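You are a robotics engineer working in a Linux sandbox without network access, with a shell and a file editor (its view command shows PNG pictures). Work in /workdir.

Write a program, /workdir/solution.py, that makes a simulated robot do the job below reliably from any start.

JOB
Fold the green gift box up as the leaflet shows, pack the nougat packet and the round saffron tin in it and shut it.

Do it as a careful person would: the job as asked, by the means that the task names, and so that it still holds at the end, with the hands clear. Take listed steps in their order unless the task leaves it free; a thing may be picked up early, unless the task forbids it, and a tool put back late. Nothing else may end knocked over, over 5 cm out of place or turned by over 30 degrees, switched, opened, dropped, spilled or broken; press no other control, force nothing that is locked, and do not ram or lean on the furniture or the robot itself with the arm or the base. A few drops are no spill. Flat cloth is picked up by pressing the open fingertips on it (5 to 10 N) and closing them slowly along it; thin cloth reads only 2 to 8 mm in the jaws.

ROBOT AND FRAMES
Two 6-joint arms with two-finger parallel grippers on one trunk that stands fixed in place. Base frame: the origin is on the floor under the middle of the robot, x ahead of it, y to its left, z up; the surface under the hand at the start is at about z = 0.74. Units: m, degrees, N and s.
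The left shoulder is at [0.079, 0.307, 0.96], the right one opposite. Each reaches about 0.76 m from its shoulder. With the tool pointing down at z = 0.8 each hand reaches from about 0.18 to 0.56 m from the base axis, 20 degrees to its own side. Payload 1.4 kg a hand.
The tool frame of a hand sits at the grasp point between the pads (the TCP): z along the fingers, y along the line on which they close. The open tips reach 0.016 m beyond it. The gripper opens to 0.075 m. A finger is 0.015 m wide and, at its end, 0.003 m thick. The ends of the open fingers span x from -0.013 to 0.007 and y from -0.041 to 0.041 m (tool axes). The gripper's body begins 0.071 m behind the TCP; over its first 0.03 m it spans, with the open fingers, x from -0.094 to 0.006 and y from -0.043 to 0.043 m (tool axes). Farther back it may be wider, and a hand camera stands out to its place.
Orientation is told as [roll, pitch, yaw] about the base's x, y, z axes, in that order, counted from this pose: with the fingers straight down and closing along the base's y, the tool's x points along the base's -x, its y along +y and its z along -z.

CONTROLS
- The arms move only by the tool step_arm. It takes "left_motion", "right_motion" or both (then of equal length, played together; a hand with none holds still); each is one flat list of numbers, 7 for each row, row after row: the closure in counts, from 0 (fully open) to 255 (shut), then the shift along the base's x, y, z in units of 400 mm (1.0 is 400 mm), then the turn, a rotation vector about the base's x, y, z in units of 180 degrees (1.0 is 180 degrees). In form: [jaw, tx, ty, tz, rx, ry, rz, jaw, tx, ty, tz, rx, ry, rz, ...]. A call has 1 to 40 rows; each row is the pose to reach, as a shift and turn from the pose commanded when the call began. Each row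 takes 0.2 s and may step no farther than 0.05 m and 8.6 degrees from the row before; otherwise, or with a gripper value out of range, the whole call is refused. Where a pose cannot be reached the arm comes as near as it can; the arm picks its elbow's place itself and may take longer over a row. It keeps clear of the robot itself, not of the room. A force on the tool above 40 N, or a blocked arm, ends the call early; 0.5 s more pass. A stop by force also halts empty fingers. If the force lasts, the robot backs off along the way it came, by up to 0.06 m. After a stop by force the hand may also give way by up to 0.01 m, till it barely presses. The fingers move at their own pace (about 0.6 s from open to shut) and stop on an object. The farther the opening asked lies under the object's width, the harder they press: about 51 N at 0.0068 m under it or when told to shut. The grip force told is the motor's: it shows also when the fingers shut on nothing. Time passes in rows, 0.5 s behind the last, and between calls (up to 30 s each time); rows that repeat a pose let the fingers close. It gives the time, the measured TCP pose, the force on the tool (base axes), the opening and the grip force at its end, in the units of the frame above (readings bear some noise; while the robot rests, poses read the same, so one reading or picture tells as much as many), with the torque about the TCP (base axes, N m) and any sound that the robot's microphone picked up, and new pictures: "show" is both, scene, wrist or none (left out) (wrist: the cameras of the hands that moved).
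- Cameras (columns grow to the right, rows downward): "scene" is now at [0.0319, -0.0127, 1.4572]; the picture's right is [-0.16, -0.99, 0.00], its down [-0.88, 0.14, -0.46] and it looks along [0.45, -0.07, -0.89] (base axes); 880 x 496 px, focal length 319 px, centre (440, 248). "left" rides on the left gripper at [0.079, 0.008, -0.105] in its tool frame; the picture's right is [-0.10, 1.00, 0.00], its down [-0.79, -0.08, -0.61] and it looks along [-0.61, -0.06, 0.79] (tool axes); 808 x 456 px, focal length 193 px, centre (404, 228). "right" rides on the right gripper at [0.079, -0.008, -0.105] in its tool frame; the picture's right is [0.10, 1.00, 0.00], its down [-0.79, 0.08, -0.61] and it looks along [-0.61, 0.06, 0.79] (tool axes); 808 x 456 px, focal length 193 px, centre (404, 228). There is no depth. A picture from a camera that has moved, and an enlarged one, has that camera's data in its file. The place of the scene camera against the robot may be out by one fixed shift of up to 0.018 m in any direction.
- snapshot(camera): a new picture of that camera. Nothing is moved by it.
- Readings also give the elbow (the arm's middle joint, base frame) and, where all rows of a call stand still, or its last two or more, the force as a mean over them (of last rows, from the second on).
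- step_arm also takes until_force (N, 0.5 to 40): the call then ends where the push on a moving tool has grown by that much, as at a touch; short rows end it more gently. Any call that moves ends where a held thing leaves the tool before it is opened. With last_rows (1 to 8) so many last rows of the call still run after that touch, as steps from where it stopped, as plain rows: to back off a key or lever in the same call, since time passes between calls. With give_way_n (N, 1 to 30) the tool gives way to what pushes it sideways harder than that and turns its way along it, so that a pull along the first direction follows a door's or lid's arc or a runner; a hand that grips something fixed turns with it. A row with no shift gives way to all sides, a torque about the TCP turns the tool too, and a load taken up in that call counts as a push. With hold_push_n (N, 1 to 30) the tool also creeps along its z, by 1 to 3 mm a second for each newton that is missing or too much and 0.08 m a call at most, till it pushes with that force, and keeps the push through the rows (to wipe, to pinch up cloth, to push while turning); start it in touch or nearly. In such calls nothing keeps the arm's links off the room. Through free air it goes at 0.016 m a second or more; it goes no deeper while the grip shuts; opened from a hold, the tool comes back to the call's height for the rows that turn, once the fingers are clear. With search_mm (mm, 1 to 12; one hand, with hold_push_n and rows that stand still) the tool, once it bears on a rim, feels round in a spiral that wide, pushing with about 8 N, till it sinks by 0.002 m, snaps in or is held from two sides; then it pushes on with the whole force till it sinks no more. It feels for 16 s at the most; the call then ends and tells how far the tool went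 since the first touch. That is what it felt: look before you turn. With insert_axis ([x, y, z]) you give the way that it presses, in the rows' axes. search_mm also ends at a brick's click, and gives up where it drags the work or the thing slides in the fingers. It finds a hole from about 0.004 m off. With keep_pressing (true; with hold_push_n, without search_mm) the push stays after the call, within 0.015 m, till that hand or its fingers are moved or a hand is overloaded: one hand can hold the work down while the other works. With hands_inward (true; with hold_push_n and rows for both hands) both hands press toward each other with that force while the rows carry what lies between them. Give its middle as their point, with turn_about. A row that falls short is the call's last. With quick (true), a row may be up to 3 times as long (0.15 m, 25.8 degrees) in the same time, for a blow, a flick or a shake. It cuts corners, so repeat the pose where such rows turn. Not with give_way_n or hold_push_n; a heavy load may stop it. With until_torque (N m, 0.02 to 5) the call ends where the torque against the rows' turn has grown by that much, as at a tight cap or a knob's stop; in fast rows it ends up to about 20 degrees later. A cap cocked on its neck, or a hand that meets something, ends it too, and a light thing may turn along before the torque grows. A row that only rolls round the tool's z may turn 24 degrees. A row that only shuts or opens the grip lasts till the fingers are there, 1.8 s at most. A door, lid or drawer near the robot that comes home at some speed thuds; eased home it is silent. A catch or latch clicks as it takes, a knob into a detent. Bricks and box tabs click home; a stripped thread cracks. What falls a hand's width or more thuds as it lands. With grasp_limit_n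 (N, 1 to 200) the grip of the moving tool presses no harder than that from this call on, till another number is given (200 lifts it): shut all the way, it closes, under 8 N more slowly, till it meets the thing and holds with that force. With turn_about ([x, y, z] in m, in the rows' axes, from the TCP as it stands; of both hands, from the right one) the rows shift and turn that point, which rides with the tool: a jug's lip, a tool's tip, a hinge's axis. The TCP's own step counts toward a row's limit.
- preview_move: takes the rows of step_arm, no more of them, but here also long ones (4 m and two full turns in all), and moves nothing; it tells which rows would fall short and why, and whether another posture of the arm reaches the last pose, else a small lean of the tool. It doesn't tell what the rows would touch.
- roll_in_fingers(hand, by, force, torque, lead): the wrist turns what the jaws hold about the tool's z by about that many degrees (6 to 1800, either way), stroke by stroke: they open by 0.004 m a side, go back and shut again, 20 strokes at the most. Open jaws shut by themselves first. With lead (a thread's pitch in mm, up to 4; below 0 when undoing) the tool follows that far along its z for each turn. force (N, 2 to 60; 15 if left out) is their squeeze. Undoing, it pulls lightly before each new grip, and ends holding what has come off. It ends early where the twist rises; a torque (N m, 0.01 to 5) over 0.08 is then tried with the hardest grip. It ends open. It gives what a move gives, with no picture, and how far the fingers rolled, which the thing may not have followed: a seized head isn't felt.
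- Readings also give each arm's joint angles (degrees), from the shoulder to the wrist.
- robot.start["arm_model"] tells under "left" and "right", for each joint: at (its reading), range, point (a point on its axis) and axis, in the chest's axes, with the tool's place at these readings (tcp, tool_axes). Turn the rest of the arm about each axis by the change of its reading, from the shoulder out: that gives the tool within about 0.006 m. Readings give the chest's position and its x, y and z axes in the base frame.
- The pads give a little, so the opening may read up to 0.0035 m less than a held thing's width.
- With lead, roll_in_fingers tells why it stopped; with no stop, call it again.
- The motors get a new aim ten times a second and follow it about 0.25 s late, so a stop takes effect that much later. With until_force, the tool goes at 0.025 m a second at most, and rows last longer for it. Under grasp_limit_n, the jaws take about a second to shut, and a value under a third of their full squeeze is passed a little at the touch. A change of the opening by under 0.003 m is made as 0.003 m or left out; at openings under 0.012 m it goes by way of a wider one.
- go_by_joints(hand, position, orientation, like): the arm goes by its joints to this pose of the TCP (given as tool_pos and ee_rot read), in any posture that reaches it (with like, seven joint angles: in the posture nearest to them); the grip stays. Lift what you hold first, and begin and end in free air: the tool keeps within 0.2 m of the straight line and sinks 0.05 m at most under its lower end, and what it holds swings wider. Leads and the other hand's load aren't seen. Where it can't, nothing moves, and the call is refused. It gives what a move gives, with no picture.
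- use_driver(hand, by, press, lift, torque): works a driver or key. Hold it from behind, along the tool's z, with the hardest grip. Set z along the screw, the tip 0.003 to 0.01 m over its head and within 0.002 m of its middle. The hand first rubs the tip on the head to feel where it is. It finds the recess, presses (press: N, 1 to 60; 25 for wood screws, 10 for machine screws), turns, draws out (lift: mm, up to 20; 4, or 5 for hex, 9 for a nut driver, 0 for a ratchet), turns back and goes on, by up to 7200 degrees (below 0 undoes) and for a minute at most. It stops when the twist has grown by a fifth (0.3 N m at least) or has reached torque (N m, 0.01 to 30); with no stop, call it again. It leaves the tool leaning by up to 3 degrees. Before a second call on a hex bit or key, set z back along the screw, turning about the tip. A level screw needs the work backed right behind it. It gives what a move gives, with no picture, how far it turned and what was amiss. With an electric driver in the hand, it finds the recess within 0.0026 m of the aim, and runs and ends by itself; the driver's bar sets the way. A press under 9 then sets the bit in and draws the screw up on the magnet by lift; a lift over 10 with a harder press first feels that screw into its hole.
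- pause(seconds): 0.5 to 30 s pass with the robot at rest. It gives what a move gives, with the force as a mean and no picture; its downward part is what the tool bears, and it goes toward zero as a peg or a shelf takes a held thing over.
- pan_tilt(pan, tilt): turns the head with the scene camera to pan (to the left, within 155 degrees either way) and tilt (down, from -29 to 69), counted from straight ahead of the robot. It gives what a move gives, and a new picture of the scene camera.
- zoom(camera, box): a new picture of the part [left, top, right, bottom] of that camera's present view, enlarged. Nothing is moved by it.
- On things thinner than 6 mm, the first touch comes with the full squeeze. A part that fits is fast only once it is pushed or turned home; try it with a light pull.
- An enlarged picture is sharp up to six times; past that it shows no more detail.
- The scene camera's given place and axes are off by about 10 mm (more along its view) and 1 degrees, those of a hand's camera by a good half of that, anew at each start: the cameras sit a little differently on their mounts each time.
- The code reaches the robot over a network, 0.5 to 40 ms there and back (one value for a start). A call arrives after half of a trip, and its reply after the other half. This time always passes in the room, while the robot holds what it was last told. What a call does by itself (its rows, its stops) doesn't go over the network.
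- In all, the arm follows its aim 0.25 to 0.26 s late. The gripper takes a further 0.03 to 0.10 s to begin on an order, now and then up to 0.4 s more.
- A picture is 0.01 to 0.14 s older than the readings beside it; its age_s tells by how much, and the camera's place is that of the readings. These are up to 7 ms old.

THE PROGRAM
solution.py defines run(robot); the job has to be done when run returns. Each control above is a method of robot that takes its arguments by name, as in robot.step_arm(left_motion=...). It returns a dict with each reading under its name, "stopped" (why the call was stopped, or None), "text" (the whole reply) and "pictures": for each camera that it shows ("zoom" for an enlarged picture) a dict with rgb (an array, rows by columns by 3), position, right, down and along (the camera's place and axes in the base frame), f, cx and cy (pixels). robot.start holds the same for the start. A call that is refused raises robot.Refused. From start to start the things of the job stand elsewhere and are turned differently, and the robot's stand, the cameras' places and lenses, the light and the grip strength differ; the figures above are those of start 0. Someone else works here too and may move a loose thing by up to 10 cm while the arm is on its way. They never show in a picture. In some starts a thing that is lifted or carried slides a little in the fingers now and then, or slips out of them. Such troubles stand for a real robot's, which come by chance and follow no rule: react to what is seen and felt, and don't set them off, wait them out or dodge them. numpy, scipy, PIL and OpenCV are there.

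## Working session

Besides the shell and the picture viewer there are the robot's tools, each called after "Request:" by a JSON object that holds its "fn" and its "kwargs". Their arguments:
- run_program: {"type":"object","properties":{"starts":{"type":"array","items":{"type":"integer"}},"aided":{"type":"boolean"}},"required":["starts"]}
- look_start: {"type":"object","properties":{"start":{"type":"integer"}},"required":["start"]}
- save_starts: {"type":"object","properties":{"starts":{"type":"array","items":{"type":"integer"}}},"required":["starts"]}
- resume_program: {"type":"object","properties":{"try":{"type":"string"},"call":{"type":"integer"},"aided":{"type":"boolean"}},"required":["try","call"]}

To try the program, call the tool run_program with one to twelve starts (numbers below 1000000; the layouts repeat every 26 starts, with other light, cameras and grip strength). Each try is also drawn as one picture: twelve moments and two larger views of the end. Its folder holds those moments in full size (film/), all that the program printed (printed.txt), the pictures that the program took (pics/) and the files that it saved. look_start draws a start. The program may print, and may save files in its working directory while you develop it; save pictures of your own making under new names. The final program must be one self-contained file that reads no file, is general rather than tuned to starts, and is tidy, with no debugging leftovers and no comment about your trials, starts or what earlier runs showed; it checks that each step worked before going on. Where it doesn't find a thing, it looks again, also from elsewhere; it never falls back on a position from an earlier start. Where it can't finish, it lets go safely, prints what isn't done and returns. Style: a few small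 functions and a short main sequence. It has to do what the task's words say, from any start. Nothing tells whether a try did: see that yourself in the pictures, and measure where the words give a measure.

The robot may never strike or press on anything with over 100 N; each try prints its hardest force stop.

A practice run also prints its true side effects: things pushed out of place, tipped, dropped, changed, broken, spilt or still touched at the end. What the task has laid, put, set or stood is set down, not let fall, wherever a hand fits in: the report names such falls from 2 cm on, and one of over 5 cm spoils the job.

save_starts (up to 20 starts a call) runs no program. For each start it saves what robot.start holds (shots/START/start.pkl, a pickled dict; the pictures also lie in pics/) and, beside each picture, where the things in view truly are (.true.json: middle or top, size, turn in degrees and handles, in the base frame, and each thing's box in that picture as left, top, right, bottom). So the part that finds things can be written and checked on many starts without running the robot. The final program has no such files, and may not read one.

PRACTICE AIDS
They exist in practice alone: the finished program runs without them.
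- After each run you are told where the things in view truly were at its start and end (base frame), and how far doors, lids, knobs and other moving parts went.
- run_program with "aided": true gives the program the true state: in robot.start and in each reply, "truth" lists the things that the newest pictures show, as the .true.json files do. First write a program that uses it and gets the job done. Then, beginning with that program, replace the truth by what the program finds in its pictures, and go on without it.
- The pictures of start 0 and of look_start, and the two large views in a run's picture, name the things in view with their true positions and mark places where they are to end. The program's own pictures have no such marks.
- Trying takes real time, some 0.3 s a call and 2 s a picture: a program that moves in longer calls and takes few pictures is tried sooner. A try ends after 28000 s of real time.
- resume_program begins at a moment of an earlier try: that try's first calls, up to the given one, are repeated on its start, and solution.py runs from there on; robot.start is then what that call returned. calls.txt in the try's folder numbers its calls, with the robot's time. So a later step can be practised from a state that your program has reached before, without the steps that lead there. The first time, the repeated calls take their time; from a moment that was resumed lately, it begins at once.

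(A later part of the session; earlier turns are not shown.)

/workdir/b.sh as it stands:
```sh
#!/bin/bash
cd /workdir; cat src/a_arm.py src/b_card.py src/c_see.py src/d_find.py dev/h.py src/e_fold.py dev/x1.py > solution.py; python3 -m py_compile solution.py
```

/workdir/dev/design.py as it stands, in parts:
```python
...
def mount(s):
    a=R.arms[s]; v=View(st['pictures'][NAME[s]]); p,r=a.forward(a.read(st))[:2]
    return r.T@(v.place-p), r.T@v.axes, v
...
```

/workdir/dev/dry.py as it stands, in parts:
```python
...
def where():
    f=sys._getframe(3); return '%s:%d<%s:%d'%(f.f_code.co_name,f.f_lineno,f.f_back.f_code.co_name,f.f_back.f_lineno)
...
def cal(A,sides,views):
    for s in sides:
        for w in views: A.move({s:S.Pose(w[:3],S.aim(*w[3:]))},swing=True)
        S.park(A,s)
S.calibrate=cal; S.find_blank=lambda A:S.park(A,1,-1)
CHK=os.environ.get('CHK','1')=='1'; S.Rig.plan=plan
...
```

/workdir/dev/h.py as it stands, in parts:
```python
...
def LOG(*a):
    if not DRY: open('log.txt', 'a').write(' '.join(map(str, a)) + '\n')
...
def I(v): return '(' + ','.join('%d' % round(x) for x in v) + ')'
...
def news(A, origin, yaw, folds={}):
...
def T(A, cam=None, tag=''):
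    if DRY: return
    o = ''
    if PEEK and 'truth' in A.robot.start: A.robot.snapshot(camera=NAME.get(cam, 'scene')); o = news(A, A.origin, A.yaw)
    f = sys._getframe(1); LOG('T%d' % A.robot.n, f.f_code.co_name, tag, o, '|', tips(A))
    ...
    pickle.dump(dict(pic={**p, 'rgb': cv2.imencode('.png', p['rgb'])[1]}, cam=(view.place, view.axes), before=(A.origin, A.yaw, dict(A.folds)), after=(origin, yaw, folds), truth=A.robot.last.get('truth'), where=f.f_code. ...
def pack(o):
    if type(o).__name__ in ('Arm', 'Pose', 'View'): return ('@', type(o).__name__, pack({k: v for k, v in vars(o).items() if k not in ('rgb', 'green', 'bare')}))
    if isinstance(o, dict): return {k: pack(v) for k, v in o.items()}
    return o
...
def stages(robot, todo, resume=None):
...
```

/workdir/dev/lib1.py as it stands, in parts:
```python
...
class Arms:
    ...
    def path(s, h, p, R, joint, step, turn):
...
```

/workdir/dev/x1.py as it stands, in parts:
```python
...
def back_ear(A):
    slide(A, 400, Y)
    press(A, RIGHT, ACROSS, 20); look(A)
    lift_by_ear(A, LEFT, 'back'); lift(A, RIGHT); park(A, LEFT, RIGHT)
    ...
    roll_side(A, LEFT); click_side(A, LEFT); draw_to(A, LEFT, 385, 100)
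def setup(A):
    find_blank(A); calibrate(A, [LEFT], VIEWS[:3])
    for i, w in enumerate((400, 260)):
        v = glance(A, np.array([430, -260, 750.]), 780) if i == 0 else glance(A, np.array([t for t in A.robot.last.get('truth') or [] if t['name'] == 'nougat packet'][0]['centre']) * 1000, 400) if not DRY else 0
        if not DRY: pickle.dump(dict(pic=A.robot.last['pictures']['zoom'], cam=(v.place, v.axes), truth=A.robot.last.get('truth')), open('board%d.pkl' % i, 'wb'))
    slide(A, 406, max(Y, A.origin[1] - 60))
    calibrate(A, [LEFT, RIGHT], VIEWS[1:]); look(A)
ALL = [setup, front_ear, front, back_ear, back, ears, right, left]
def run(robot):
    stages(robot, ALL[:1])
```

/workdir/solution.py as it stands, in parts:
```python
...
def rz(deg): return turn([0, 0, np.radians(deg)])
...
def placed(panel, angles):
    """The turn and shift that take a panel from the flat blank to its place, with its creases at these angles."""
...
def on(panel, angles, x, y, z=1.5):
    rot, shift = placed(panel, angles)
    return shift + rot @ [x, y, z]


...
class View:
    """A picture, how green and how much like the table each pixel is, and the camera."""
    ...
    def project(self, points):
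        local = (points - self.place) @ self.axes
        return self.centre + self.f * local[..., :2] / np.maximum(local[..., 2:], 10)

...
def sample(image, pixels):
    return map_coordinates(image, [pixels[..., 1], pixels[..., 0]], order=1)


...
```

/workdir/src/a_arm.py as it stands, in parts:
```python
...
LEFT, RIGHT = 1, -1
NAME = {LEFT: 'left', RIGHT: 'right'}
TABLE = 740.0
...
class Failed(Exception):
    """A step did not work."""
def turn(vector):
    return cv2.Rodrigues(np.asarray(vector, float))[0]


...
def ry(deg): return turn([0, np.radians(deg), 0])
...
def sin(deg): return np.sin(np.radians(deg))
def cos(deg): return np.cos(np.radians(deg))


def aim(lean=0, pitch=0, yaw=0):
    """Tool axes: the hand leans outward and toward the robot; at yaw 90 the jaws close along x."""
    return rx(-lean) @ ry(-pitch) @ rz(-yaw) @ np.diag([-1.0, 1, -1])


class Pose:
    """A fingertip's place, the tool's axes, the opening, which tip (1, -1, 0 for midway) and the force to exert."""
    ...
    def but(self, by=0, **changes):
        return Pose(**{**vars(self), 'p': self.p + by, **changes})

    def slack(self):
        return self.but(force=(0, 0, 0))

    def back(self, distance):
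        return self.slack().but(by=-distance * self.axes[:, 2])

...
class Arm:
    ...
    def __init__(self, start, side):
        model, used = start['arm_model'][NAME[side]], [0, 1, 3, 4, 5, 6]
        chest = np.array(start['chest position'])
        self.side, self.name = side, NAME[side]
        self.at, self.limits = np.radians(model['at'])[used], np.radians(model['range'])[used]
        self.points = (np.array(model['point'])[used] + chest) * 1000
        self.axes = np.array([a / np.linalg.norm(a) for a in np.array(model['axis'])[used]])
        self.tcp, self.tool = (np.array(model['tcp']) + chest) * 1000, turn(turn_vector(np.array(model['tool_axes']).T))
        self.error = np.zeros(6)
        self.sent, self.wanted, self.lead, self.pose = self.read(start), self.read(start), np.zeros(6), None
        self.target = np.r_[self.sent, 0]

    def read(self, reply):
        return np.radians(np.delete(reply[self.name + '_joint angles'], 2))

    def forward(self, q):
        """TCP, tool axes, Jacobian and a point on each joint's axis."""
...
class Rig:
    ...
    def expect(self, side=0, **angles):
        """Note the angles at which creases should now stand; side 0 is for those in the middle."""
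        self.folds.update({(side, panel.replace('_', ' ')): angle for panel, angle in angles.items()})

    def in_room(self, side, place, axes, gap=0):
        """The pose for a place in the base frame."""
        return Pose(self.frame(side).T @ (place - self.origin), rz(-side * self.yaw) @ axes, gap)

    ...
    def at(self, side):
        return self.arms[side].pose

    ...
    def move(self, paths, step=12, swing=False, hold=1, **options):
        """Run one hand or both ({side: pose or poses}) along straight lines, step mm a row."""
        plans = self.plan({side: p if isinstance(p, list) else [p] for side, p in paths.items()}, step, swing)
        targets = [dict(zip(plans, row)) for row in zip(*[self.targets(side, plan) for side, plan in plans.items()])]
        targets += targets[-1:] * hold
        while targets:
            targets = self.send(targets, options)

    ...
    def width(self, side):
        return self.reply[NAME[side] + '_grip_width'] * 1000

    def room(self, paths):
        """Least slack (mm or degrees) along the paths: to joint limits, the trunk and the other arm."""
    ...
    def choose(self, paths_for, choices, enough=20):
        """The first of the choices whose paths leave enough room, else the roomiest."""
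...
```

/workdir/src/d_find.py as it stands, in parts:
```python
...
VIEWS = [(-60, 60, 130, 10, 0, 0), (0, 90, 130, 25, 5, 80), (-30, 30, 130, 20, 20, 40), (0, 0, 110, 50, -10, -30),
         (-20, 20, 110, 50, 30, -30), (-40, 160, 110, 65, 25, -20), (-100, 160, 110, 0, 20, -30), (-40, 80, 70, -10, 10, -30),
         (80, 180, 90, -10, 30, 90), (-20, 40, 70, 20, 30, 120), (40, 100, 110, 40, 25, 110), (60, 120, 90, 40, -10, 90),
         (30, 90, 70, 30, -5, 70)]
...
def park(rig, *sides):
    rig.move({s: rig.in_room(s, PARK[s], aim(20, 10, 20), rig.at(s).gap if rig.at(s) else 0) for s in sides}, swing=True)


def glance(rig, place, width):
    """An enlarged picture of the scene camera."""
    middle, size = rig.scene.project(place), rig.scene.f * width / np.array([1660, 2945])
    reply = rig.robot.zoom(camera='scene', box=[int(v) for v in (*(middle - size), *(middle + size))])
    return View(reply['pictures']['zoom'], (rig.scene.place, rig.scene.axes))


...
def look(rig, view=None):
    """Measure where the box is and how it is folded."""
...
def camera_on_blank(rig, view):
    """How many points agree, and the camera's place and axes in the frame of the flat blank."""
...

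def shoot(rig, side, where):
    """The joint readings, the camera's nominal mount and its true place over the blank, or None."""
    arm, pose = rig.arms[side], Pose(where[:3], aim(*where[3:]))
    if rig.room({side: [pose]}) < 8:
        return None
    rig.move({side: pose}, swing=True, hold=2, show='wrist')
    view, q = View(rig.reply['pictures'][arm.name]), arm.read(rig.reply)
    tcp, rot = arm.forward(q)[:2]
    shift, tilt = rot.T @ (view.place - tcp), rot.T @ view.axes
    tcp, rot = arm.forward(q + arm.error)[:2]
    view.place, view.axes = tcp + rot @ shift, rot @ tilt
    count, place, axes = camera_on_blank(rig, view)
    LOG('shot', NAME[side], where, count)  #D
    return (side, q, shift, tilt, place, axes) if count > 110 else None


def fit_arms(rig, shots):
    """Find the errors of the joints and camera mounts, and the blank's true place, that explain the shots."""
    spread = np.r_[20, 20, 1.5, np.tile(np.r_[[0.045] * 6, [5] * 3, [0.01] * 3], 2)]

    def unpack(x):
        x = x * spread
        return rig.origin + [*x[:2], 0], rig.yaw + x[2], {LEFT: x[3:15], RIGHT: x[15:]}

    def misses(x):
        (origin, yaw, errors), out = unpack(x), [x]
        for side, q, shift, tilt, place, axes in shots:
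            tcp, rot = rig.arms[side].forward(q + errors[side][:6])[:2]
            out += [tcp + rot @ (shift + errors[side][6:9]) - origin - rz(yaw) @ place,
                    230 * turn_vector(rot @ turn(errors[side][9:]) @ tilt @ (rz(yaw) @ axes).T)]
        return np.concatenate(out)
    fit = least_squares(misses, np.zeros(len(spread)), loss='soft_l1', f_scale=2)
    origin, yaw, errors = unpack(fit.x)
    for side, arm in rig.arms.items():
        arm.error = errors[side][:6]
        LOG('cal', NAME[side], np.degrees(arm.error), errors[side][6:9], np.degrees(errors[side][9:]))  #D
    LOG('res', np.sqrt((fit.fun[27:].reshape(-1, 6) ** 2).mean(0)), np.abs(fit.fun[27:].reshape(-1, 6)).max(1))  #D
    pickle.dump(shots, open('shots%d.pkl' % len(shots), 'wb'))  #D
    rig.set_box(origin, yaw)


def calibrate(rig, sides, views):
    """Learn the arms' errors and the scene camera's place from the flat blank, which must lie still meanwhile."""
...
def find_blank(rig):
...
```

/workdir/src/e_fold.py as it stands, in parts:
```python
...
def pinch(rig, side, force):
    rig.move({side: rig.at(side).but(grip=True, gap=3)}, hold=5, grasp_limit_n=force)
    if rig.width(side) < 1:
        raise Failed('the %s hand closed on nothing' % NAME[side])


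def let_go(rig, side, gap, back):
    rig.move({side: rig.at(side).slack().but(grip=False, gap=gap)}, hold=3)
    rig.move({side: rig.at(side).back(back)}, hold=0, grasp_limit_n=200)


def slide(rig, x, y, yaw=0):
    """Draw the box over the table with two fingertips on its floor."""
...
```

View /tmp/b.png

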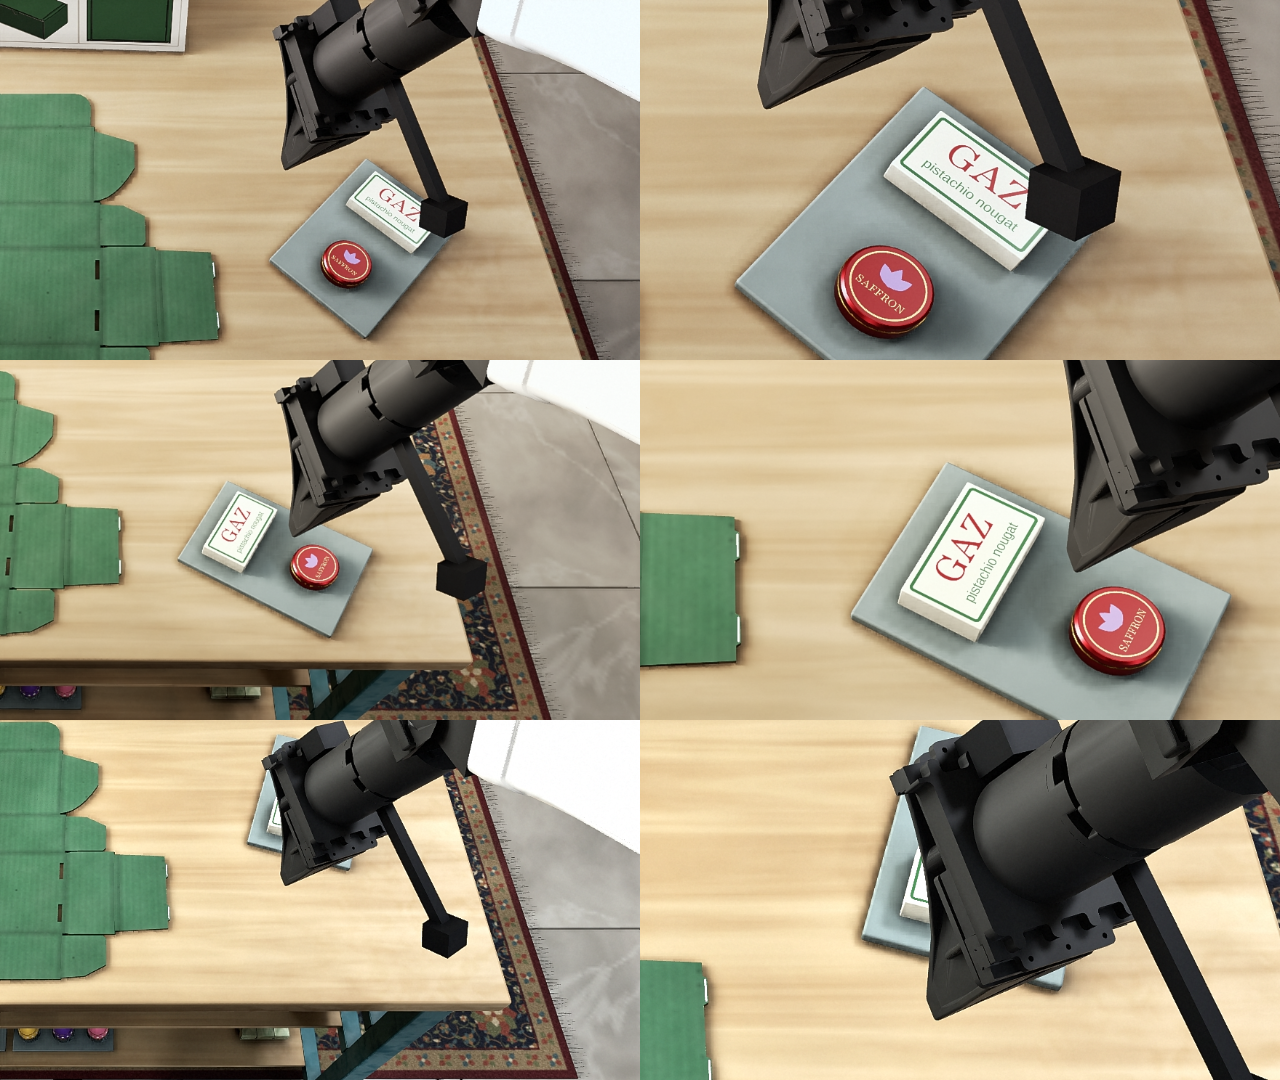

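```bash
cd /workdir && cat > dev/v2.py <<'E'
import sys; sys.path.insert(0,'/workdir')
import pickle,cv2,numpy as np
from solution import *
d=pickle.load(open('runs/110_start8/board1.pkl','rb')); v=View(d['pic'],d['cam']); v.rgb=d['pic']['rgb'].astype(np.float32)
o=[]
for t in d['truth']:
    if t['name'] in('nougat packet','round saffron tin'):
        c=np.array(t['centre'])*1000; c[2]=765; g=np.mgrid[-60:60:.2,-60:60:.2]; P=np.dstack([g[1],-g[0],0*g[0]])@rz(t['yaw']).T+c
        px=v.project(P).astype(np.float32); im=cv2.remap(v.rgb,px[...,0],px[...,1],cv2.INTER_LINEAR).astype(np.uint8).copy()
        for k in range(0,600,50): cv2.line(im,(k,0),(k,8),(0,0,255)); cv2.line(im,(0,k),(8,k),(0,0,255))
        o.append(im); print(t)
cv2.imwrite('/tmp/b.png',np.hstack(o)[...,::-1])
for s in (4,8,15):
    d=pickle.load(open('runs/110_start%d/board0.pkl'%s,'rb')); v=View(d['pic'],d['cam'])
    xs=np.arange(100,500,10.); P=np.c_[xs,0*xs-(60 if s!=4 else 180),0*xs+740]; px=v.project(P); print(s,[(int(x),int(r)) for x,r in zip(xs,sample(v.rgb[...,0],px))][10:26])
E
python3 dev/v2.py
```

```text
{'name': 'nougat packet', 'centre': [0.455, -0.159, 0.756], 'size': [0.09, 0.052, 0.017], 'yaw': -31.0, 'tilt': 0, 'foot_top_z': [0.748, 0.765]}
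{'name': 'round saffron tin', 'centre': [0.407, -0.238, 0.756], 'size': [0.052, 0.051, 0.017], 'yaw': -31.0, 'tilt': 0, 'foot_top_z': [0.748, 0.765]}
4 [(200, 0), (210, 0), (220, 191), (230, 195), (240, 191), (250, 194), (260, 203), (270, 196), (280, 195), (290, 201), (300, 191), (310, 190), (320, 193), (330, 193), (340, 202), (350, 204)]
8 [(200, 0), (210, 0), (220, 0), (230, 78), (240, 74), (250, 69), (260, 86), (270, 71), (280, 45), (290, 195), (300, 201), (310, 204), (320, 201), (330, 201), (340, 213), (350, 212)]
15 [(200, 0), (210, 0), (220, 19), (230, 39), (240, 87), (250, 89), (260, 90), (270, 83), (280, 96), (290, 84), (300, 64), (310, 217), (320, 231), (330, 242), (340, 235), (350, 233)]
```

View /tmp/b.png

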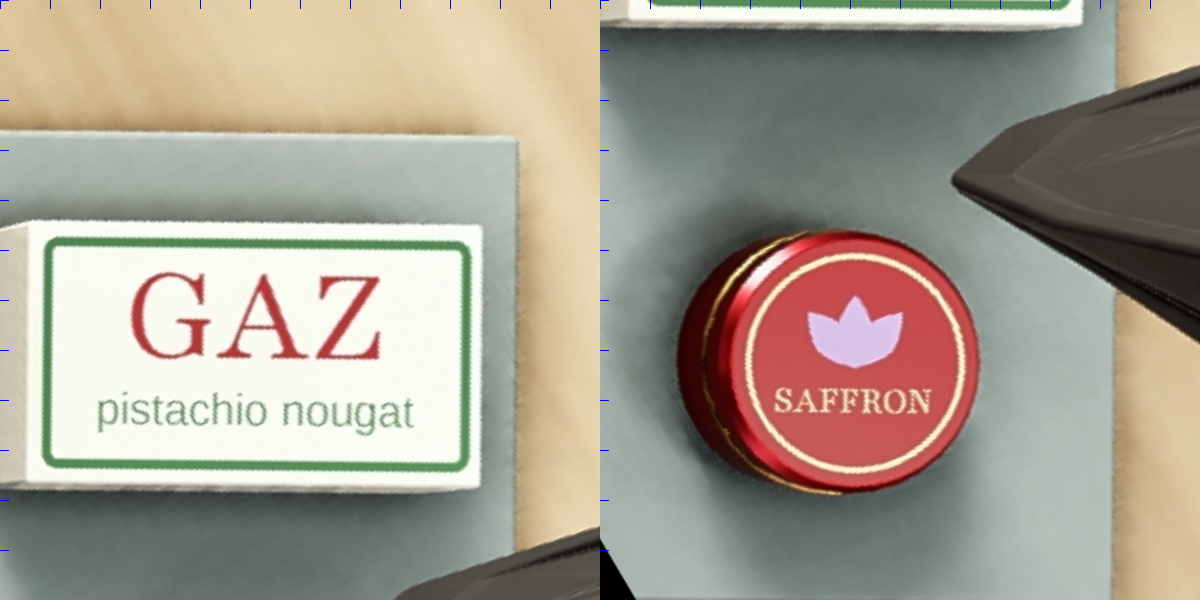

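```bash
cd /workdir && cat > src/f_goods.py <<'E'


NOUGAT, TIN = 'nougat packet', 'saffron tin'
THICK, WIDE = 17, 52
# Places for the right hand that leave the scene camera a free view of the board.
ASIDE = ([300, -540, 960], [380, -20, 1000])


def top_of(name, yaw):
    """A thing's top with its printed border, seen from above at 1 mm a pixel."""
    x, y = np.tensordot(rz(-yaw)[:2, :2], np.mgrid[-56:57, -56:57] if name == NOUGAT else np.mgrid[-32:33, -32:33], 1)
    off = np.maximum(abs(x) - 41.8, abs(y) - 22.3) if name == NOUGAT else np.hypot(x, y) - 21.3
    return np.float32(np.clip(4.2 - off, 0, 1) - np.exp(-off ** 2 / 3))


def find(view, name, near, reach, tops):
    """How well the thing is seen within reach of a place, the middle of its top, and its yaw."""
    red, green, blue = np.moveaxis(view.rgb, 2, 0)
    colour = np.minimum(red, blue) if name == NOUGAT else np.clip((red - green) / (red + green + 30), 0.1, 0.4)
    offsets, tries = np.dstack(np.mgrid[-reach:reach + 1, -reach:reach + 1, 0:1][..., 0]), []
    for top in tops:
        grid = offsets + [*near[:2], top]
        plan = sample(colour, view.project(grid))
        for yaw in range(-90, 90, 3) if name == NOUGAT else [0]:
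            template = top_of(name, yaw)
            _, score, _, (column, row) = cv2.minMaxLoc(cv2.matchTemplate(plan, template, cv2.TM_CCOEFF_NORMED))
            tries.append((score, grid[row + len(template) // 2, column + len(template) // 2], yaw))
    return max(tries, key=lambda found: found[0])


def locate(rig, name):
    """Find a thing on the table or in the box with the scene camera."""
    for aside in ASIDE:
        rig.move({RIGHT: rig.in_room(RIGHT, aside, aim(20, 10, 20), 75)}, swing=True)
        middle = np.array([440, -160, TABLE])
        score, *found = find(glance(rig, middle, 1100), name, middle, 400, [TABLE + 22])
        SAW(rig, name, score, *found)  #D
        if score > 0.5:
            return found
    raise Failed('the %s is not to be seen' % name)


def clear_of_board(rig):
    """The least y of the box at which its right flap, and a finger beside it, keep off the board."""
    (nougat, yaw), (tin, _) = locate(rig, NOUGAT), locate(rig, TIN)
    x, y, _ = (np.mgrid[-65:66:5, -95:96:5, 0:1].reshape(3, -1).T @ rz(yaw).T + (nougat + tin) / 2).T
    return (y + np.interp(abs(x - 396), [70, 100], [242, 180])).max()


def hover(rig, name, top, yaw):
    """Bring the open hand over a thing; gives the pose in which to grip it, and the hand's pitch."""
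    def take(choice):
        return rig.in_room(RIGHT, top - [0, 0, THICK - 4], rz(-choice[1]) @ aim(0, choice[0]), 75)
    turns = [yaw, yaw - np.copysign(180, yaw)] if name == NOUGAT else [0, 40, -40, 80]
    choice = rig.choose(lambda c: {RIGHT: [take(c), take(c).but(by=[0, 0, 70])]}, [(p, t) for p in (20, 28, 10, 36, 2) for t in turns])
    rig.move({RIGHT: take(choice).but(by=[0, 0, 70])}, swing=True, hold=2, show='wrist')
    return take(choice), choice[0]


def pick(rig, name, top, yaw, squeeze):
    """Grip a thing once the hand's camera has it where the hand is aimed; gives the hand's pitch."""
    for _ in range(4):
        take, pitch = hover(rig, name, top, yaw)
        score, seen, yaw_seen = find(hand_view(rig, RIGHT)[0], name, top, 170, [TABLE + THICK, TABLE + THICK + 8])
        SAW(rig, name, score, seen, yaw_seen)  #D
        if score < 0.45:
            break
        if np.linalg.norm(seen - top) < 2.5 and abs(sin(yaw_seen - yaw)) < 0.06:
            rig.move({RIGHT: [take.but(by=[0, 0, 20]), take]})
            rig.move({RIGHT: take.but(gap=WIDE - 4, grip=True)}, hold=8, grasp_limit_n=squeeze)
            T(rig, RIGHT)  #D
            return pitch
        top, yaw = seen, yaw_seen
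    raise Failed('the hand has lost sight of the %s' % name)


def carry(rig, path, step):
    for pose in path:
        if not WIDE - 8 < rig.width(RIGHT) < WIDE + 8:
            raise Failed('the hand does not hold its load')
        rig.move({RIGHT: pose}, step=step)
        T(rig, RIGHT)  #D


def in_box(rig, place):
    return (np.abs(rz(-rig.yaw) @ (place - rig.origin))[:2] < [40, 70]).all()


def pack_in(rig, name, y, squeeze):
    """Lay a thing on the floor of the box, and try again till it is seen there."""
    for _ in range(5):
        top, yaw = locate(rig, name)
        if in_box(rig, top):
            return
        with contextlib.suppress(Failed):
            pitch = pick(rig, name, top, yaw, squeeze)
            held = rig.at(RIGHT)
            put = held.but(p=[2, y, 7], axes=aim(0, max(pitch, 20)))
            raised, beside = held.but(p=[*held.p[:2], 95]), put.but(p=[0, 150, 95])
            carry(rig, [raised, beside, put.but(by=[0, 0, 88]), put.but(by=[0, 0, 12]), put.but(force=[0, 0, -1.5])], 14)
        rig.move({RIGHT: rig.at(RIGHT).slack().but(grip=False, gap=WIDE + 8)}, hold=4)
        rig.move({RIGHT: rig.at(RIGHT).back(max(0, 100 - rig.at(RIGHT).p[2]))}, hold=0, grasp_limit_n=200)
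    raise Failed('the %s is not in the box' % name)
E
cat > src/g_lid.py <<'E'


UPRIGHT = 2
# The lean and yaw of each hand at the side of the upright lid.
AT_LID = {LEFT: (60, -90), RIGHT: (80, 90)}


def lid_grip(lid):
    lean, yaw = AT_LID[LEFT]
    return Pose(on('lid', {'back': 90, 'lid': lid}, 168, 62), ry(-max(lid, -6)) @ aim(lean, 0, yaw), 3, grip=True)


def wing_push(side, fold, lid=UPRIGHT, force=0):
    """The front finger on the wing's outer face, the other just behind the lid."""
    (lean, yaw), angles = AT_LID[side], {'back': 90, 'lid': lid, 'wing': fold}
    spot, (rot, shift) = on('wing', angles, 168, 111, -2.5), placed('lid', angles)
    return Pose(spot, ry(-lid) @ aim(lean, 0, yaw), max(0, (spot - shift) @ rot[:, 2] + 1), -np.sign(yaw),
                placed('wing', angles)[0] @ [0, 0, force])


def braced(rig, side, path, down):
    """The path of one hand, while the other stays put and takes up its sideways force."""
    return {side: path, -side: [rig.at(-side).but(force=[-pose.force[0], pose.force[1], -down]) for pose in path]}


def flatten_wing(rig, side):
    """Fold a wing flat against the lid and pinch both."""
    start = wing_push(side, -20)
    rig.move({side: [start.back(60), start, wing_push(side, 0)]}, swing=True)
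    for folds, force in (((0, 15, 30), 5), ((45, 60), 4.5), ((75, 90), 4.5), ((105, 120, 135), 4.5)):
        rig.move(braced(rig, side, [wing_push(side, fold, force=force) for fold in folds], 3), step=6)
        T(rig, side)  #D
    rig.move(braced(rig, side, [wing_push(side, 150).but(grip=True)], 3), hold=0, grasp_limit_n=200)
    rig.move({side: wing_push(side, 172).but(grip=True)}, hold=8)
    T(rig, side)  #D
    if rig.width(side) < 3:
        raise Failed('the %s wing slipped from the finger' % NAME[side])
    rig.expect(side, wing=170)


def free_wing(rig, side, lid):
    rig.move({side: [wing_push(side, fold, lid) for fold in range(160, 80, -15)]}, step=6)
    rig.move({side: rig.at(side).back(70)}, hold=0)
    rig.expect(side, wing=97)


def fold_wings(rig):
    """Fold both wings; the right hand keeps its wing and tips the lid forward."""
    take = lid_grip(-20).but(grip=False, gap=50)
    rig.move({LEFT: [take.back(78).but(by=[-6, 0, 0]), take]}, swing=True)
    pinch(rig, LEFT, 30)
    rig.move({LEFT: [lid_grip(a).but(force=[0, 0, -3]) for a in (-20, -12, -4, UPRIGHT)]}, step=6)
    rig.expect(back=90, lid=UPRIGHT)
    look(rig)
    flatten_wing(rig, RIGHT)
    rig.move({RIGHT: rig.at(RIGHT).but(force=[0, 0, -3])})
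    let_go(rig, LEFT, 40, 85)
    look(rig)
    flatten_wing(rig, LEFT)
    free_wing(rig, LEFT, UPRIGHT)
    park(rig, LEFT)
    rig.move({RIGHT: [wing_push(RIGHT, 172, a).but(grip=True, force=ry(-a) @ [0, 0, -3]) for a in (12, 20, 28, 35)]}, step=6)
    rig.expect(lid=35)
    look(rig)


def astride(lid, fold, slack=0, push=0, down=0):
    """Jaws astride the lid's front edge, the front tip on the tuck flap and the rear one on the lid."""
    angles = {'back': 90, 'lid': lid, 'tuck': fold}
    pitch = max(0, lid + fold / 2 - 90)
    front, rear = on('tuck', angles, 260, 0, -1), on('lid', angles, 200, 0, -1)
    gap = max(10, (rear - front) @ ry(-lid)[:, 0] / cos(lid - pitch) - 2 + slack)
    return Pose(front, aim(22, pitch, 90), gap, -1, placed('tuck', angles)[0] @ [0, 0, push] - [0, 0, down])


def fold_tuck(rig):
    start = astride(35, -15)
    rig.move({LEFT: [start.but(by=[0, 0, 55]), start, astride(35, 0)]}, swing=True)
    for folds in ((0, 15, 30), (45, 60), (75, 90), (100, 108)):
        rig.move(braced(rig, LEFT, [astride(35, fold, 6, 8 - fold / 220) for fold in folds], 1), step=6)
        T(rig, LEFT)  #D
    rig.move(braced(rig, LEFT, [astride(35, 116, 0, 7), astride(35, 116, 0, 0, 2)], 1), step=6, hold=3)
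    rig.expect(tuck=116)
    T(rig, LEFT)  #D


def on_lid(lid, gap, pitch, down):
    return Pose(on('lid', {'back': 90, 'lid': lid}, 194, 4, -1), aim(22, pitch, 90), gap, 1, [0, 0, -down])


def shut_lid(rig):
    """Lower the lid with the tuck flap held in till it is behind the front wall, then press the lid home."""
    free_wing(rig, RIGHT, 35)
    for steps in (((42, 2.5), (50, 3), (57, 3)), ((64, 3.5), (70, 3.5))):
        rig.move({LEFT: [astride(lid, 116, down=force) for lid, force in steps]}, step=6)
        T(rig, LEFT)  #D
    rig.move({LEFT: [on_lid(72, 48, 32, 5), on_lid(76, 66, 20, 6)]}, step=6)
    T(rig, LEFT)  #D
    rig.move({LEFT: [on_lid(lid, 70, 15, force) for lid, force in ((83, 7), (90, 9), (90, 16))]}, step=6, hold=4)
    T(rig, LEFT)  #D
    rig.move({LEFT: [rig.at(LEFT).slack(), rig.at(LEFT).slack().but(by=[0, 0, 80])]}, step=5)
    park(rig, LEFT, RIGHT)
    rig.expect(lid=90, tuck=90)
    for side in NAME:
        rig.expect(side, wing=90)
    look(rig)
E
python3 - <<'E'
import re
p='src/d_find.py'; s=open(p).read()
a=s.index('def shoot'); b=s.index('def fit_arms')
s=s[:a]+'''def hand_view(rig, side):
    """The newest picture of a hand's camera, placed by the known errors, and that camera's nominal mount."""
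    arm = rig.arms[side]
    view, q = View(rig.reply['pictures'][arm.name]), arm.read(rig.reply)
    tcp, rot = arm.forward(q)[:2]
    shift, tilt = rot.T @ (view.place - tcp), rot.T @ view.axes
    tcp, rot = arm.forward(q + arm.error)[:2]
    view.place, view.axes = tcp + rot @ (shift + arm.mount[:3]), rot @ turn(arm.mount[3:]) @ tilt
    return view, shift, tilt


def shoot(rig, side, where):
    """The joint readings, the camera's nominal mount and its true place over the blank, or None."""
    pose = Pose(where[:3], aim(*where[3:]))
    if rig.room({side: [pose]}) < 8:
        return None
    rig.move({side: pose}, swing=True, hold=2, show='wrist')
    view, shift, tilt = hand_view(rig, side)
    count, place, axes = camera_on_blank(rig, view)
    return (side, rig.arms[side].read(rig.reply), shift, tilt, place, axes) if count > 110 else None


'''+s[b:]
s=s.replace("arm.error = errors[side][:6]\n","arm.error, arm.mount = np.split(errors[side], 2)\n")
s=s.replace("np.abs(fit.fun[27:].reshape(-1, 6)).max(1))","np.abs(fit.fun[27:]).max().round(1), len(shots))")
open(p,'w').write(s)
p='src/a_arm.py'; s=open(p).read()
s=s.replace("self.error = np.zeros(6)\n","self.error, self.mount = np.zeros(6), np.zeros(6)\n"); open(p,'w').write(s)
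p='dev/h.py'; s=open(p).read()
s=s.replace("def pack(o):","""def SAW(A, name, score, top, yaw):
    r = A.robot.last; t = [t for t in r.get('truth') or [] if name in t['name']]; b = TRUE.get('green gift box'); news(A, A.origin, A.yaw)
    LOG('S%d' % A.robot.n, name[:3], '%.2f' % score, I(top), yaw, *(['true-seen', I(np.array([*t[0]['centre'][:2], t[0]['foot_top_z'][1]]) * 1000 - top), t[0]['yaw'], t[0]['tilt']] if t else []))
    p = next(iter(r['pictures'].values()))
def pack(o):""")
open(p,'w').write(s)
E
sed -i 's#src/e_fold.py dev/x1.py#src/e_fold.py src/f_goods.py src/g_lid.py dev/x1.py#' b.sh
python3 - <<'E'
p='/workdir/dev/x1.py'; s=open(p).read()
a=s.index('def setup')
s=s[:a]+'''def setup(A):
    find_blank(A); calibrate(A, [LEFT], VIEWS[:3])
    A.y = max(Y, clear_of_board(A)) if not DRY else A.origin[1]; LOG('y', A.y); park(A, RIGHT)
    slide(A, min(406, A.origin[0] + 105), A.y)
    calibrate(A, [LEFT, RIGHT], VIEWS[1:]); look(A)
def goods(A):
    pack_in(A, NOUGAT, -30, 4); pack_in(A, TIN, 30, 8); park(A, RIGHT); look(A)
def wings(A): fold_wings(A)
def tuck(A): fold_tuck(A)
def shut(A): shut_lid(A)
ALL = [setup, front_ear, front, back_ear, back, ears, right, left, goods, wings, tuck, shut]
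def run(robot):
    stages(robot, ALL)
'''
s=s.replace('slide(A, 400, Y)','slide(A, 400, A.y)')
open(p,'w').write(s)
E
./b.sh; cat > dev/v3.py <<'E'
import sys; sys.path.insert(0,'/workdir')
import pickle,cv2,json,time,numpy as np
from solution import *
for st in range(26):
    s=pickle.load(open('shots/%d/start.pkl'%st,'rb')); o=[]
    for cam in ('scene','right'):
        T_=json.load(open('shots/%d/pics/000_%s.true.json'%(st,cam))); T_=T_ if isinstance(T_,list) else T_['things']
        v=View(s['pictures'][cam])
        for n in (NOUGAT,TIN):
            t=[t for t in T_ if n in t['name']]; t0=time.time()
            sc,p,y=find(v,n,np.array([440,-160,740]),400,[762])
            o.append('%s %.2f %s'%(n[0],sc,(I((p-np.array(t[0]['centre'])*1000)[:2])+('%d'%((y-t[0]['yaw']+90)%180-90) if n==NOUGAT else '')) if t else '-'))
    print(st,*o,sep=' | ')
E
python3 dev/v3.py
```

```text
0 | n 0.87 (-9,16)0 | s 0.67 (-16,27) | n 0.89 (-2,5)0 | s 0.83 (-4,2)
1 | n 0.69 (-10,15)20 | s 0.70 (-16,7) | n 0.76 (16,14)-4 | s 0.74 (9,21)
2 | n 0.88 (12,-16)0 | s 0.70 (6,-10) | n 0.72 (26,6)-3 | s 0.39 (-209,14)
3 | n 0.87 (-3,-3)0 | s 0.71 (-8,-2) | n 0.83 (3,-5)0 | s 0.74 (0,-8)
4 | n 0.82 (-1,-3)0 | s 0.76 (-4,-3) | n 0.69 (-8,15)3 | s 0.69 (-14,11)
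5 | n 0.80 (-16,-6)1 | s 0.73 (-19,-4) | n 0.67 (-61,-151)-8 | s 0.63 (20,-20)
6 | n 0.71 (-17,5)-2 | s 0.75 (-17,5) | n 0.61 (315,-42)-38 | s 0.68 (-12,0)
7 | n 0.84 (-10,6)1 | s 0.64 (-17,16) | n 0.73 (0,-7)-2 | s 0.73 (-6,-9)
8 | n 0.75 (5,-23)1 | s 0.62 (-1,-23) | n 0.69 (13,-5)1 | s 0.74 (10,-8)
9 | n 0.77 (-5,-16)1 | s 0.65 (-14,-9) | n 0.84 (13,2)-2 | s 0.71 (10,2)
10 | n 0.68 (17,3)1 | s 0.71 (19,-3) | n 0.76 (-15,-209)-32 | s 0.63 (176,202)
11 | n 0.87 (-2,7)0 | s 0.73 (-8,9) | n 0.69 (-268,215)84 | s 0.73 (4,-20)
12 | n 0.87 (9,3)0 | s 0.70 (5,4) | n 0.75 (26,12)0 | s 0.64 (18,-1)
13 | n 0.65 (33,16)1 | s 0.72 (30,16) | n 0.75 (-10,-210)37 | s 0.61 (23,4)
14 | n 0.81 (27,33)0 | s 0.79 (24,28) | n 0.83 (-1,5)-3 | s 0.83 (1,5)
15 | n 0.86 (-11,-6)0 | s 0.75 (-17,-4) | n 0.75 (-12,-200)-66 | s 0.45 (47,-244)
16 | n 0.71 (-345,-50)-74 | s 0.67 (5,-31) | n 0.67 (-374,354)-77 | s 0.76 (-2,-26)
17 | n 0.89 (4,29)0 | s 0.72 (0,30) | n 0.86 (41,-14)-6 | s 0.69 (40,-10)
18 | n 0.87 (-12,1)0 | s 0.77 (-14,4) | n 0.84 (1,0)-3 | s 0.68 (-2,-6)
19 | n 0.75 (-3,-17)-1 | s 0.67 (-7,-14) | n 0.62 (314,177)-64 | s 0.58 (-254,389)
20 | n 0.85 (-6,9)-1 | s 0.75 (-10,11) | n 0.75 (8,-1)5 | s 0.35 (-241,205)
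21 | n 0.76 (14,9)-1 | s 0.70 (12,10) | n 0.63 (-10,-223)-49 | s 0.58 (208,-233)
22 | n 0.73 (-8,-13)-2 | s 0.75 (0,-14) | n 0.85 (-5,15)1 | s 0.81 (-7,12)
23 | n 0.81 (8,-4)-1 | s 0.75 (3,-5) | n 0.77 (-2,20)-1 | s 0.72 (-6,13)
24 | n 0.69 (-281,-78)86 | s 0.72 (-3,14) | n 0.71 (59,-232)14 | s 0.71 (7,-6)
25 | n 0.86 (-8,-20)0 | s 0.68 (-15,-11) | n 0.87 (18,-6)3 | s 0.87 (13,-8)
```

```bash
cd /workdir && python3 - <<'E'
p='src/f_goods.py'; s=open(p).read()
a=s.index('def top_of'); b=s.index('def locate')
s=s[:a]+'''def top_of(name, yaw):
    """A thing's top seen from above at 1 mm a pixel, and a filter for the line printed round it."""
    x, y = np.tensordot(rz(-yaw)[:2, :2], np.mgrid[-56:57, -56:57] if name == NOUGAT else np.mgrid[-32:33, -32:33], 1)
    off = np.maximum(abs(x) - 41.8, abs(y) - 22.3) if name == NOUGAT else np.hypot(x, y) - 21.3
    line, flanks = np.exp(-off ** 2 / 0.6), np.exp(-(abs(off) - 2.4) ** 2 / 0.6)
    return np.float32(np.clip(4.2 - off, 0, 1) - np.exp(-off ** 2 / 3)), np.float32(flanks / flanks.sum() - line / line.sum())


def find(view, name, near, reach, tops):
    """How well the thing is seen within reach of a place, the middle of its top, and its yaw."""
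    red, green, blue = np.moveaxis(view.rgb, 2, 0)
    colour = np.minimum(red, blue) / 255 if name == NOUGAT else np.clip((red - green) / (red + green + 30), 0.1, 0.45) / 0.35
    offsets, tries = np.dstack(np.mgrid[-reach:reach + 1, -reach:reach + 1, 0:1][..., 0]), []
    for top in tops:
        grid = offsets + [*near[:2], top]
        plan = sample(colour, view.project(grid))
        for yaw in range(-90, 90, 2) if name == NOUGAT else [0]:
            body, line = top_of(name, yaw)
            scores = cv2.matchTemplate(plan, body, cv2.TM_CCOEFF_NORMED) + 2 * cv2.matchTemplate(plan, line, cv2.TM_CCORR)
            _, score, _, (column, row) = cv2.minMaxLoc(scores)
            tries.append((score, grid[row + len(body) // 2, column + len(body) // 2], yaw))
    return max(tries, key=lambda found: found[0])


'''+s[b:]
open(p,'w').write(s)
E
./b.sh; cat > dev/v4.py <<'E'
import sys; sys.path.insert(0,'/workdir')
import pickle,cv2,json,time,numpy as np
from solution import *
for st in (4,8,15):
  for i in (0,1):
    d=pickle.load(open('runs/110_start%d/board%d.pkl'%(st,i),'rb')); v=View(d['pic'],d['cam']); o=[]
    for n in (NOUGAT,TIN):
        t=[t for t in d['truth'] if n in t['name']]; t0=time.time()
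        sc,p,y=find(v,n,np.array([440,-160,740]),400,[762]); dt=time.time()-t0
        o.append('%s %.2f %s %.1fs'%(n[0],sc,(I((p-np.array(t[0]['centre'])*1000)[:2])+('%d'%((y-t[0]['yaw']+90)%180-90) if n==NOUGAT else '')) if t else '-',dt))
    print(st,*o,sep=' | ')
E
python3 dev/v4.py; python3 dev/v3.py
```

```text
4 | n 1.06 (-2,-8)1 1.1s | s 1.77 (-5,-7) 0.1s
4 | n 1.29 (-2,-8)1 1.0s | s 1.98 (-4,-7) 0.0s
8 | n 1.33 (-12,-5)-1 1.0s | s 1.57 (-13,-7) 0.1s
8 | n 1.57 (-11,-6)-1 1.0s | s 1.86 (-13,-7) 0.0s
15 | n 1.00 (229,-234)18 1.1s | s 1.00 (122,-200) 0.1s
15 | n 1.00 (171,270)18 1.0s | s 1.00 (27,274) 0.1s
0 | n 0.88 (-9,16)-1 | s 0.70 (-15,27) | n 1.25 (-2,5)1 | s 1.83 (-4,2)
1 | n 0.70 (-10,15)18 | s 0.69 (-21,9) | n 0.81 (19,17)4 | s 0.77 (13,20)
2 | n 0.91 (12,-16)-1 | s 0.73 (10,-14) | n 0.73 (27,7)-3 | s 0.40 (-204,116)
3 | n 1.02 (-3,-3)-1 | s 0.76 (-3,-5) | n 0.88 (3,-5)1 | s 0.73 (3,-5)
4 | n 0.82 (-1,-4)1 | s 0.84 (-2,-4) | n 0.73 (-241,388)11 | s 0.74 (-11,15)
5 | n 0.91 (-16,-6)0 | s 0.85 (-15,-5) | n 0.66 (-61,-154)-14 | s 0.65 (20,-21)
6 | n 0.68 (-16,3)-1 | s 0.78 (-15,3) | n 0.72 (-290,401)-69 | s 0.68 (-15,-1)
7 | n 0.84 (-9,5)0 | s 0.64 (-18,18) | n 0.74 (1,-7)-2 | s 0.81 (-2,-5)
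8 | n 0.83 (5,-23)-1 | s 0.67 (2,-26) | n 0.68 (14,-5)1 | s 0.76 (13,-6)
9 | n 0.79 (-5,-16)-1 | s 0.74 (-15,-10) | n 1.13 (13,2)-1 | s 1.36 (11,2)
10 | n 0.69 (20,-2)0 | s 0.69 (22,-3) | n 0.77 (-43,-212)-38 | s 0.63 (176,202)
11 | n 0.94 (-2,6)0 | s 0.80 (-4,7) | n 0.69 (-267,215)82 | s 0.68 (8,-16)
12 | n 0.93 (9,2)-1 | s 0.70 (8,2) | n 0.80 (25,12)1 | s 0.68 (23,6)
13 | n 0.70 (32,16)1 | s 0.81 (32,15) | n 0.81 (-158,391)87 | s 0.63 (20,6)
14 | n 0.78 (29,31)1 | s 0.80 (25,27) | n 1.17 (-1,4)-1 | s 1.76 (1,5)
15 | n 0.82 (-12,-10)0 | s 0.69 (-11,-6) | n 0.76 (-12,-197)-60 | s 0.47 (48,-244)
16 | n 0.75 (-343,-57)-70 | s 0.67 (7,-32) | n 0.79 (-369,376)78 | s 0.72 (1,-26)
17 | n 0.94 (4,29)0 | s 0.82 (3,27) | n 0.97 (41,-14)-6 | s 0.81 (43,-5)
18 | n 0.87 (-11,1)0 | s 0.79 (-13,3) | n 0.90 (3,1)-2 | s 0.72 (1,-10)
19 | n 0.78 (-3,-17)-1 | s 0.73 (-3,-16) | n 0.62 (-129,194)21 | s 0.60 (-253,389)
20 | n 0.88 (-6,9)0 | s 0.84 (-6,8) | n 0.74 (8,1)0 | s 0.36 (-241,205)
21 | n 0.78 (15,9)-1 | s 0.69 (16,9) | n 0.64 (-286,-71)33 | s 0.58 (208,-233)
22 | n 0.87 (-6,-19)-1 | s 1.07 (1,-15) | n 0.84 (-4,14)1 | s 1.12 (-7,11)
23 | n 0.86 (8,-5)1 | s 0.83 (6,-7) | n 0.76 (-2,20)-1 | s 0.73 (-4,18)
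24 | n 0.75 (-284,-339)-76 | s 0.83 (1,13) | n 0.76 (58,-232)16 | s 0.75 (7,-7)
25 | n 0.85 (-9,-20)0 | s 0.71 (-21,-10) | n 0.91 (18,-6)2 | s 1.11 (14,-8)
```

```bash
cd /workdir && python3 - <<'E'
p='src/f_goods.py'; s=open(p).read()
s=s.replace("plan = sample(colour, view.project(grid))","plan = sample(colour, view.project(grid)) + np.float32(offsets.sum(2) % 2 * 0.06)  # Grain keeps plain ground from matching.")
s=s.replace("glance(rig, middle, 1100)","glance(rig, middle, 900)").replace("score > 0.5:","score > 0.8:").replace("score < 0.45:","score < 0.8:")
open(p,'w').write(s)
p='dev/dry.py'; s=open(p).read()
s=s.replace("S.calibrate=cal;","""LOC={}
def loc(A,name):
    A.move({-1: A.in_room(-1, S.ASIDE[0], S.aim(20, 10, 20), 75)}, swing=True)
    LOC[name]=LOC.get(name,0)+1
    return (np.array([385,-315,765.]) if LOC[name]%2 else A.origin+[0,0,20]),(-75 if name==S.NOUGAT else 0)
S.locate=loc; S.hand_view=lambda *a:[0]; S.find=lambda v,n,top,*a:(2,top,-75 if n==S.NOUGAT else 0); S.SAW=lambda *a:0
S.carry=lambda A,path,step:[A.move({-1:p},step=step) for p in path]
S.calibrate=cal;""").replace("for w in views: A.move({s:S.Pose(w[:3],S.aim(*w[3:]))},swing=True)","""for w in views:
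            p=S.Pose(w[:3],S.aim(*w[3:]))
            if A.room({s:[p]})>=8: A.move({s:p},swing=True)""")
open(p,'w').write(s)
E
./b.sh; python3 dev/v4.py; python3 dev/dry.py 130
```

```text
4 | n 1.06 (-2,-7)1 1.1s | s 1.76 (-5,-7) 0.1s
4 | n 1.28 (-2,-8)1 1.0s | s 1.98 (-4,-7) 0.1s
8 | n 1.33 (-12,-5)-1 1.1s | s 1.56 (-13,-7) 0.1s
8 | n 1.56 (-11,-6)-1 1.1s | s 1.86 (-13,-7) 0.1s
15 | n 0.77 (154,9)18 1.0s | s 0.51 (73,404) 0.1s
15 | n 0.79 (-50,-170)-86 1.0s | s 0.51 (44,-190) 0.1s[385, 130.0, 740.0]
   lift_by_ear:752<front_ear:1156 rtrunk=1@5/6
   pinch:688<lift_by_ear:753 rtrunk=1@0/1
   crease_back:796<back:1165 r table/cam=-4@26/38
   crease_back:800<back:1165 r*table/cam=2@4/27
   press:680<ears:1168 l*wing/f+=7@10/23
   square:881<right:1172 r lid/body=-1@20/21 r tuck/body=2@20/21 r wing/body=-1@20/21
   pinch:688<square:882 r lid/body=-1@0/3 r tuck/body=2@0/3 r wing/body=-1@0/3
   square:883<right:1172 r lid/body=-1@0/8 r wing/body=-1@0/8
   square:883<right:1172 r lid/body=-1@6/8 r wing/body=-1@6/8
   square:885<right:1172 r lid/body=-1@0/2 r wing/body=-1@0/2
   let_go:694<square:886 r lid/body=2@0/2 r wing/body=2@0/2
FAILED goods: the right hand cannot reach [-85. 640. 220.] ['goods:1183', 'pack_in:1033', 'loc:43', 'move:246', 'plan:12', 'plan:193']
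   flatten_wing:1078<fold_wings:1099 r wing/body=2@0/1
   flatten_wing:1078<fold_wings:1103 l wing/body=0@0/1
   park:475<shut_lid:1146 l*lid/f+=-1@2/29 l*tuck/f+=-1@2/29
ok
```

```bash
cd /workdir && python3 - <<'E'
p='src/f_goods.py'; s=open(p).read()
s=s.replace("ASIDE = ([300, -540, 960], [380, -20, 1000])","ASIDE = ([260, -560, 960], [340, -20, 1000])")
s=s.replace("rig.in_room(RIGHT, aside, aim(20, 10, 20), 75)","rig.in_room(RIGHT, aside, rz(-(aside[1] + 300) / 6) @ aim(0, 25), 75)")
open(p,'w').write(s)
p='src/g_lid.py'; s=open(p).read()
s=s.replace("""    park(rig, LEFT, RIGHT)
    rig.expect(lid=90, tuck=90)
    for side in NAME:
        rig.expect(side, wing=90)
""","""    rig.expect(lid=90, tuck=90)
    for side in NAME:
        rig.expect(side, wing=90)
    park(rig, LEFT, RIGHT)
""")
open(p,'w').write(s)
p='dev/dry.py'; s=open(p).read()
s=s.replace("A.move({-1: A.in_room(-1, S.ASIDE[0], S.aim(20, 10, 20), 75)}, swing=True)","for a in S.ASIDE[::-1]: A.move({-1: A.in_room(-1, a, S.rz(-(a[1]+300)/6)@S.aim(0,25), 75)}, swing=True)")
open(p,'w').write(s)
E
./b.sh;  python3 dev/dry.py 130 2>&1 | tail -n +12
```

```text
   let_go:694<square:886 r lid/body=2@0/2 r wing/body=2@0/2
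   flatten_wing:1078<fold_wings:1099 r wing/body=2@0/1
   flatten_wing:1078<fold_wings:1103 l wing/body=0@0/1
ok
```

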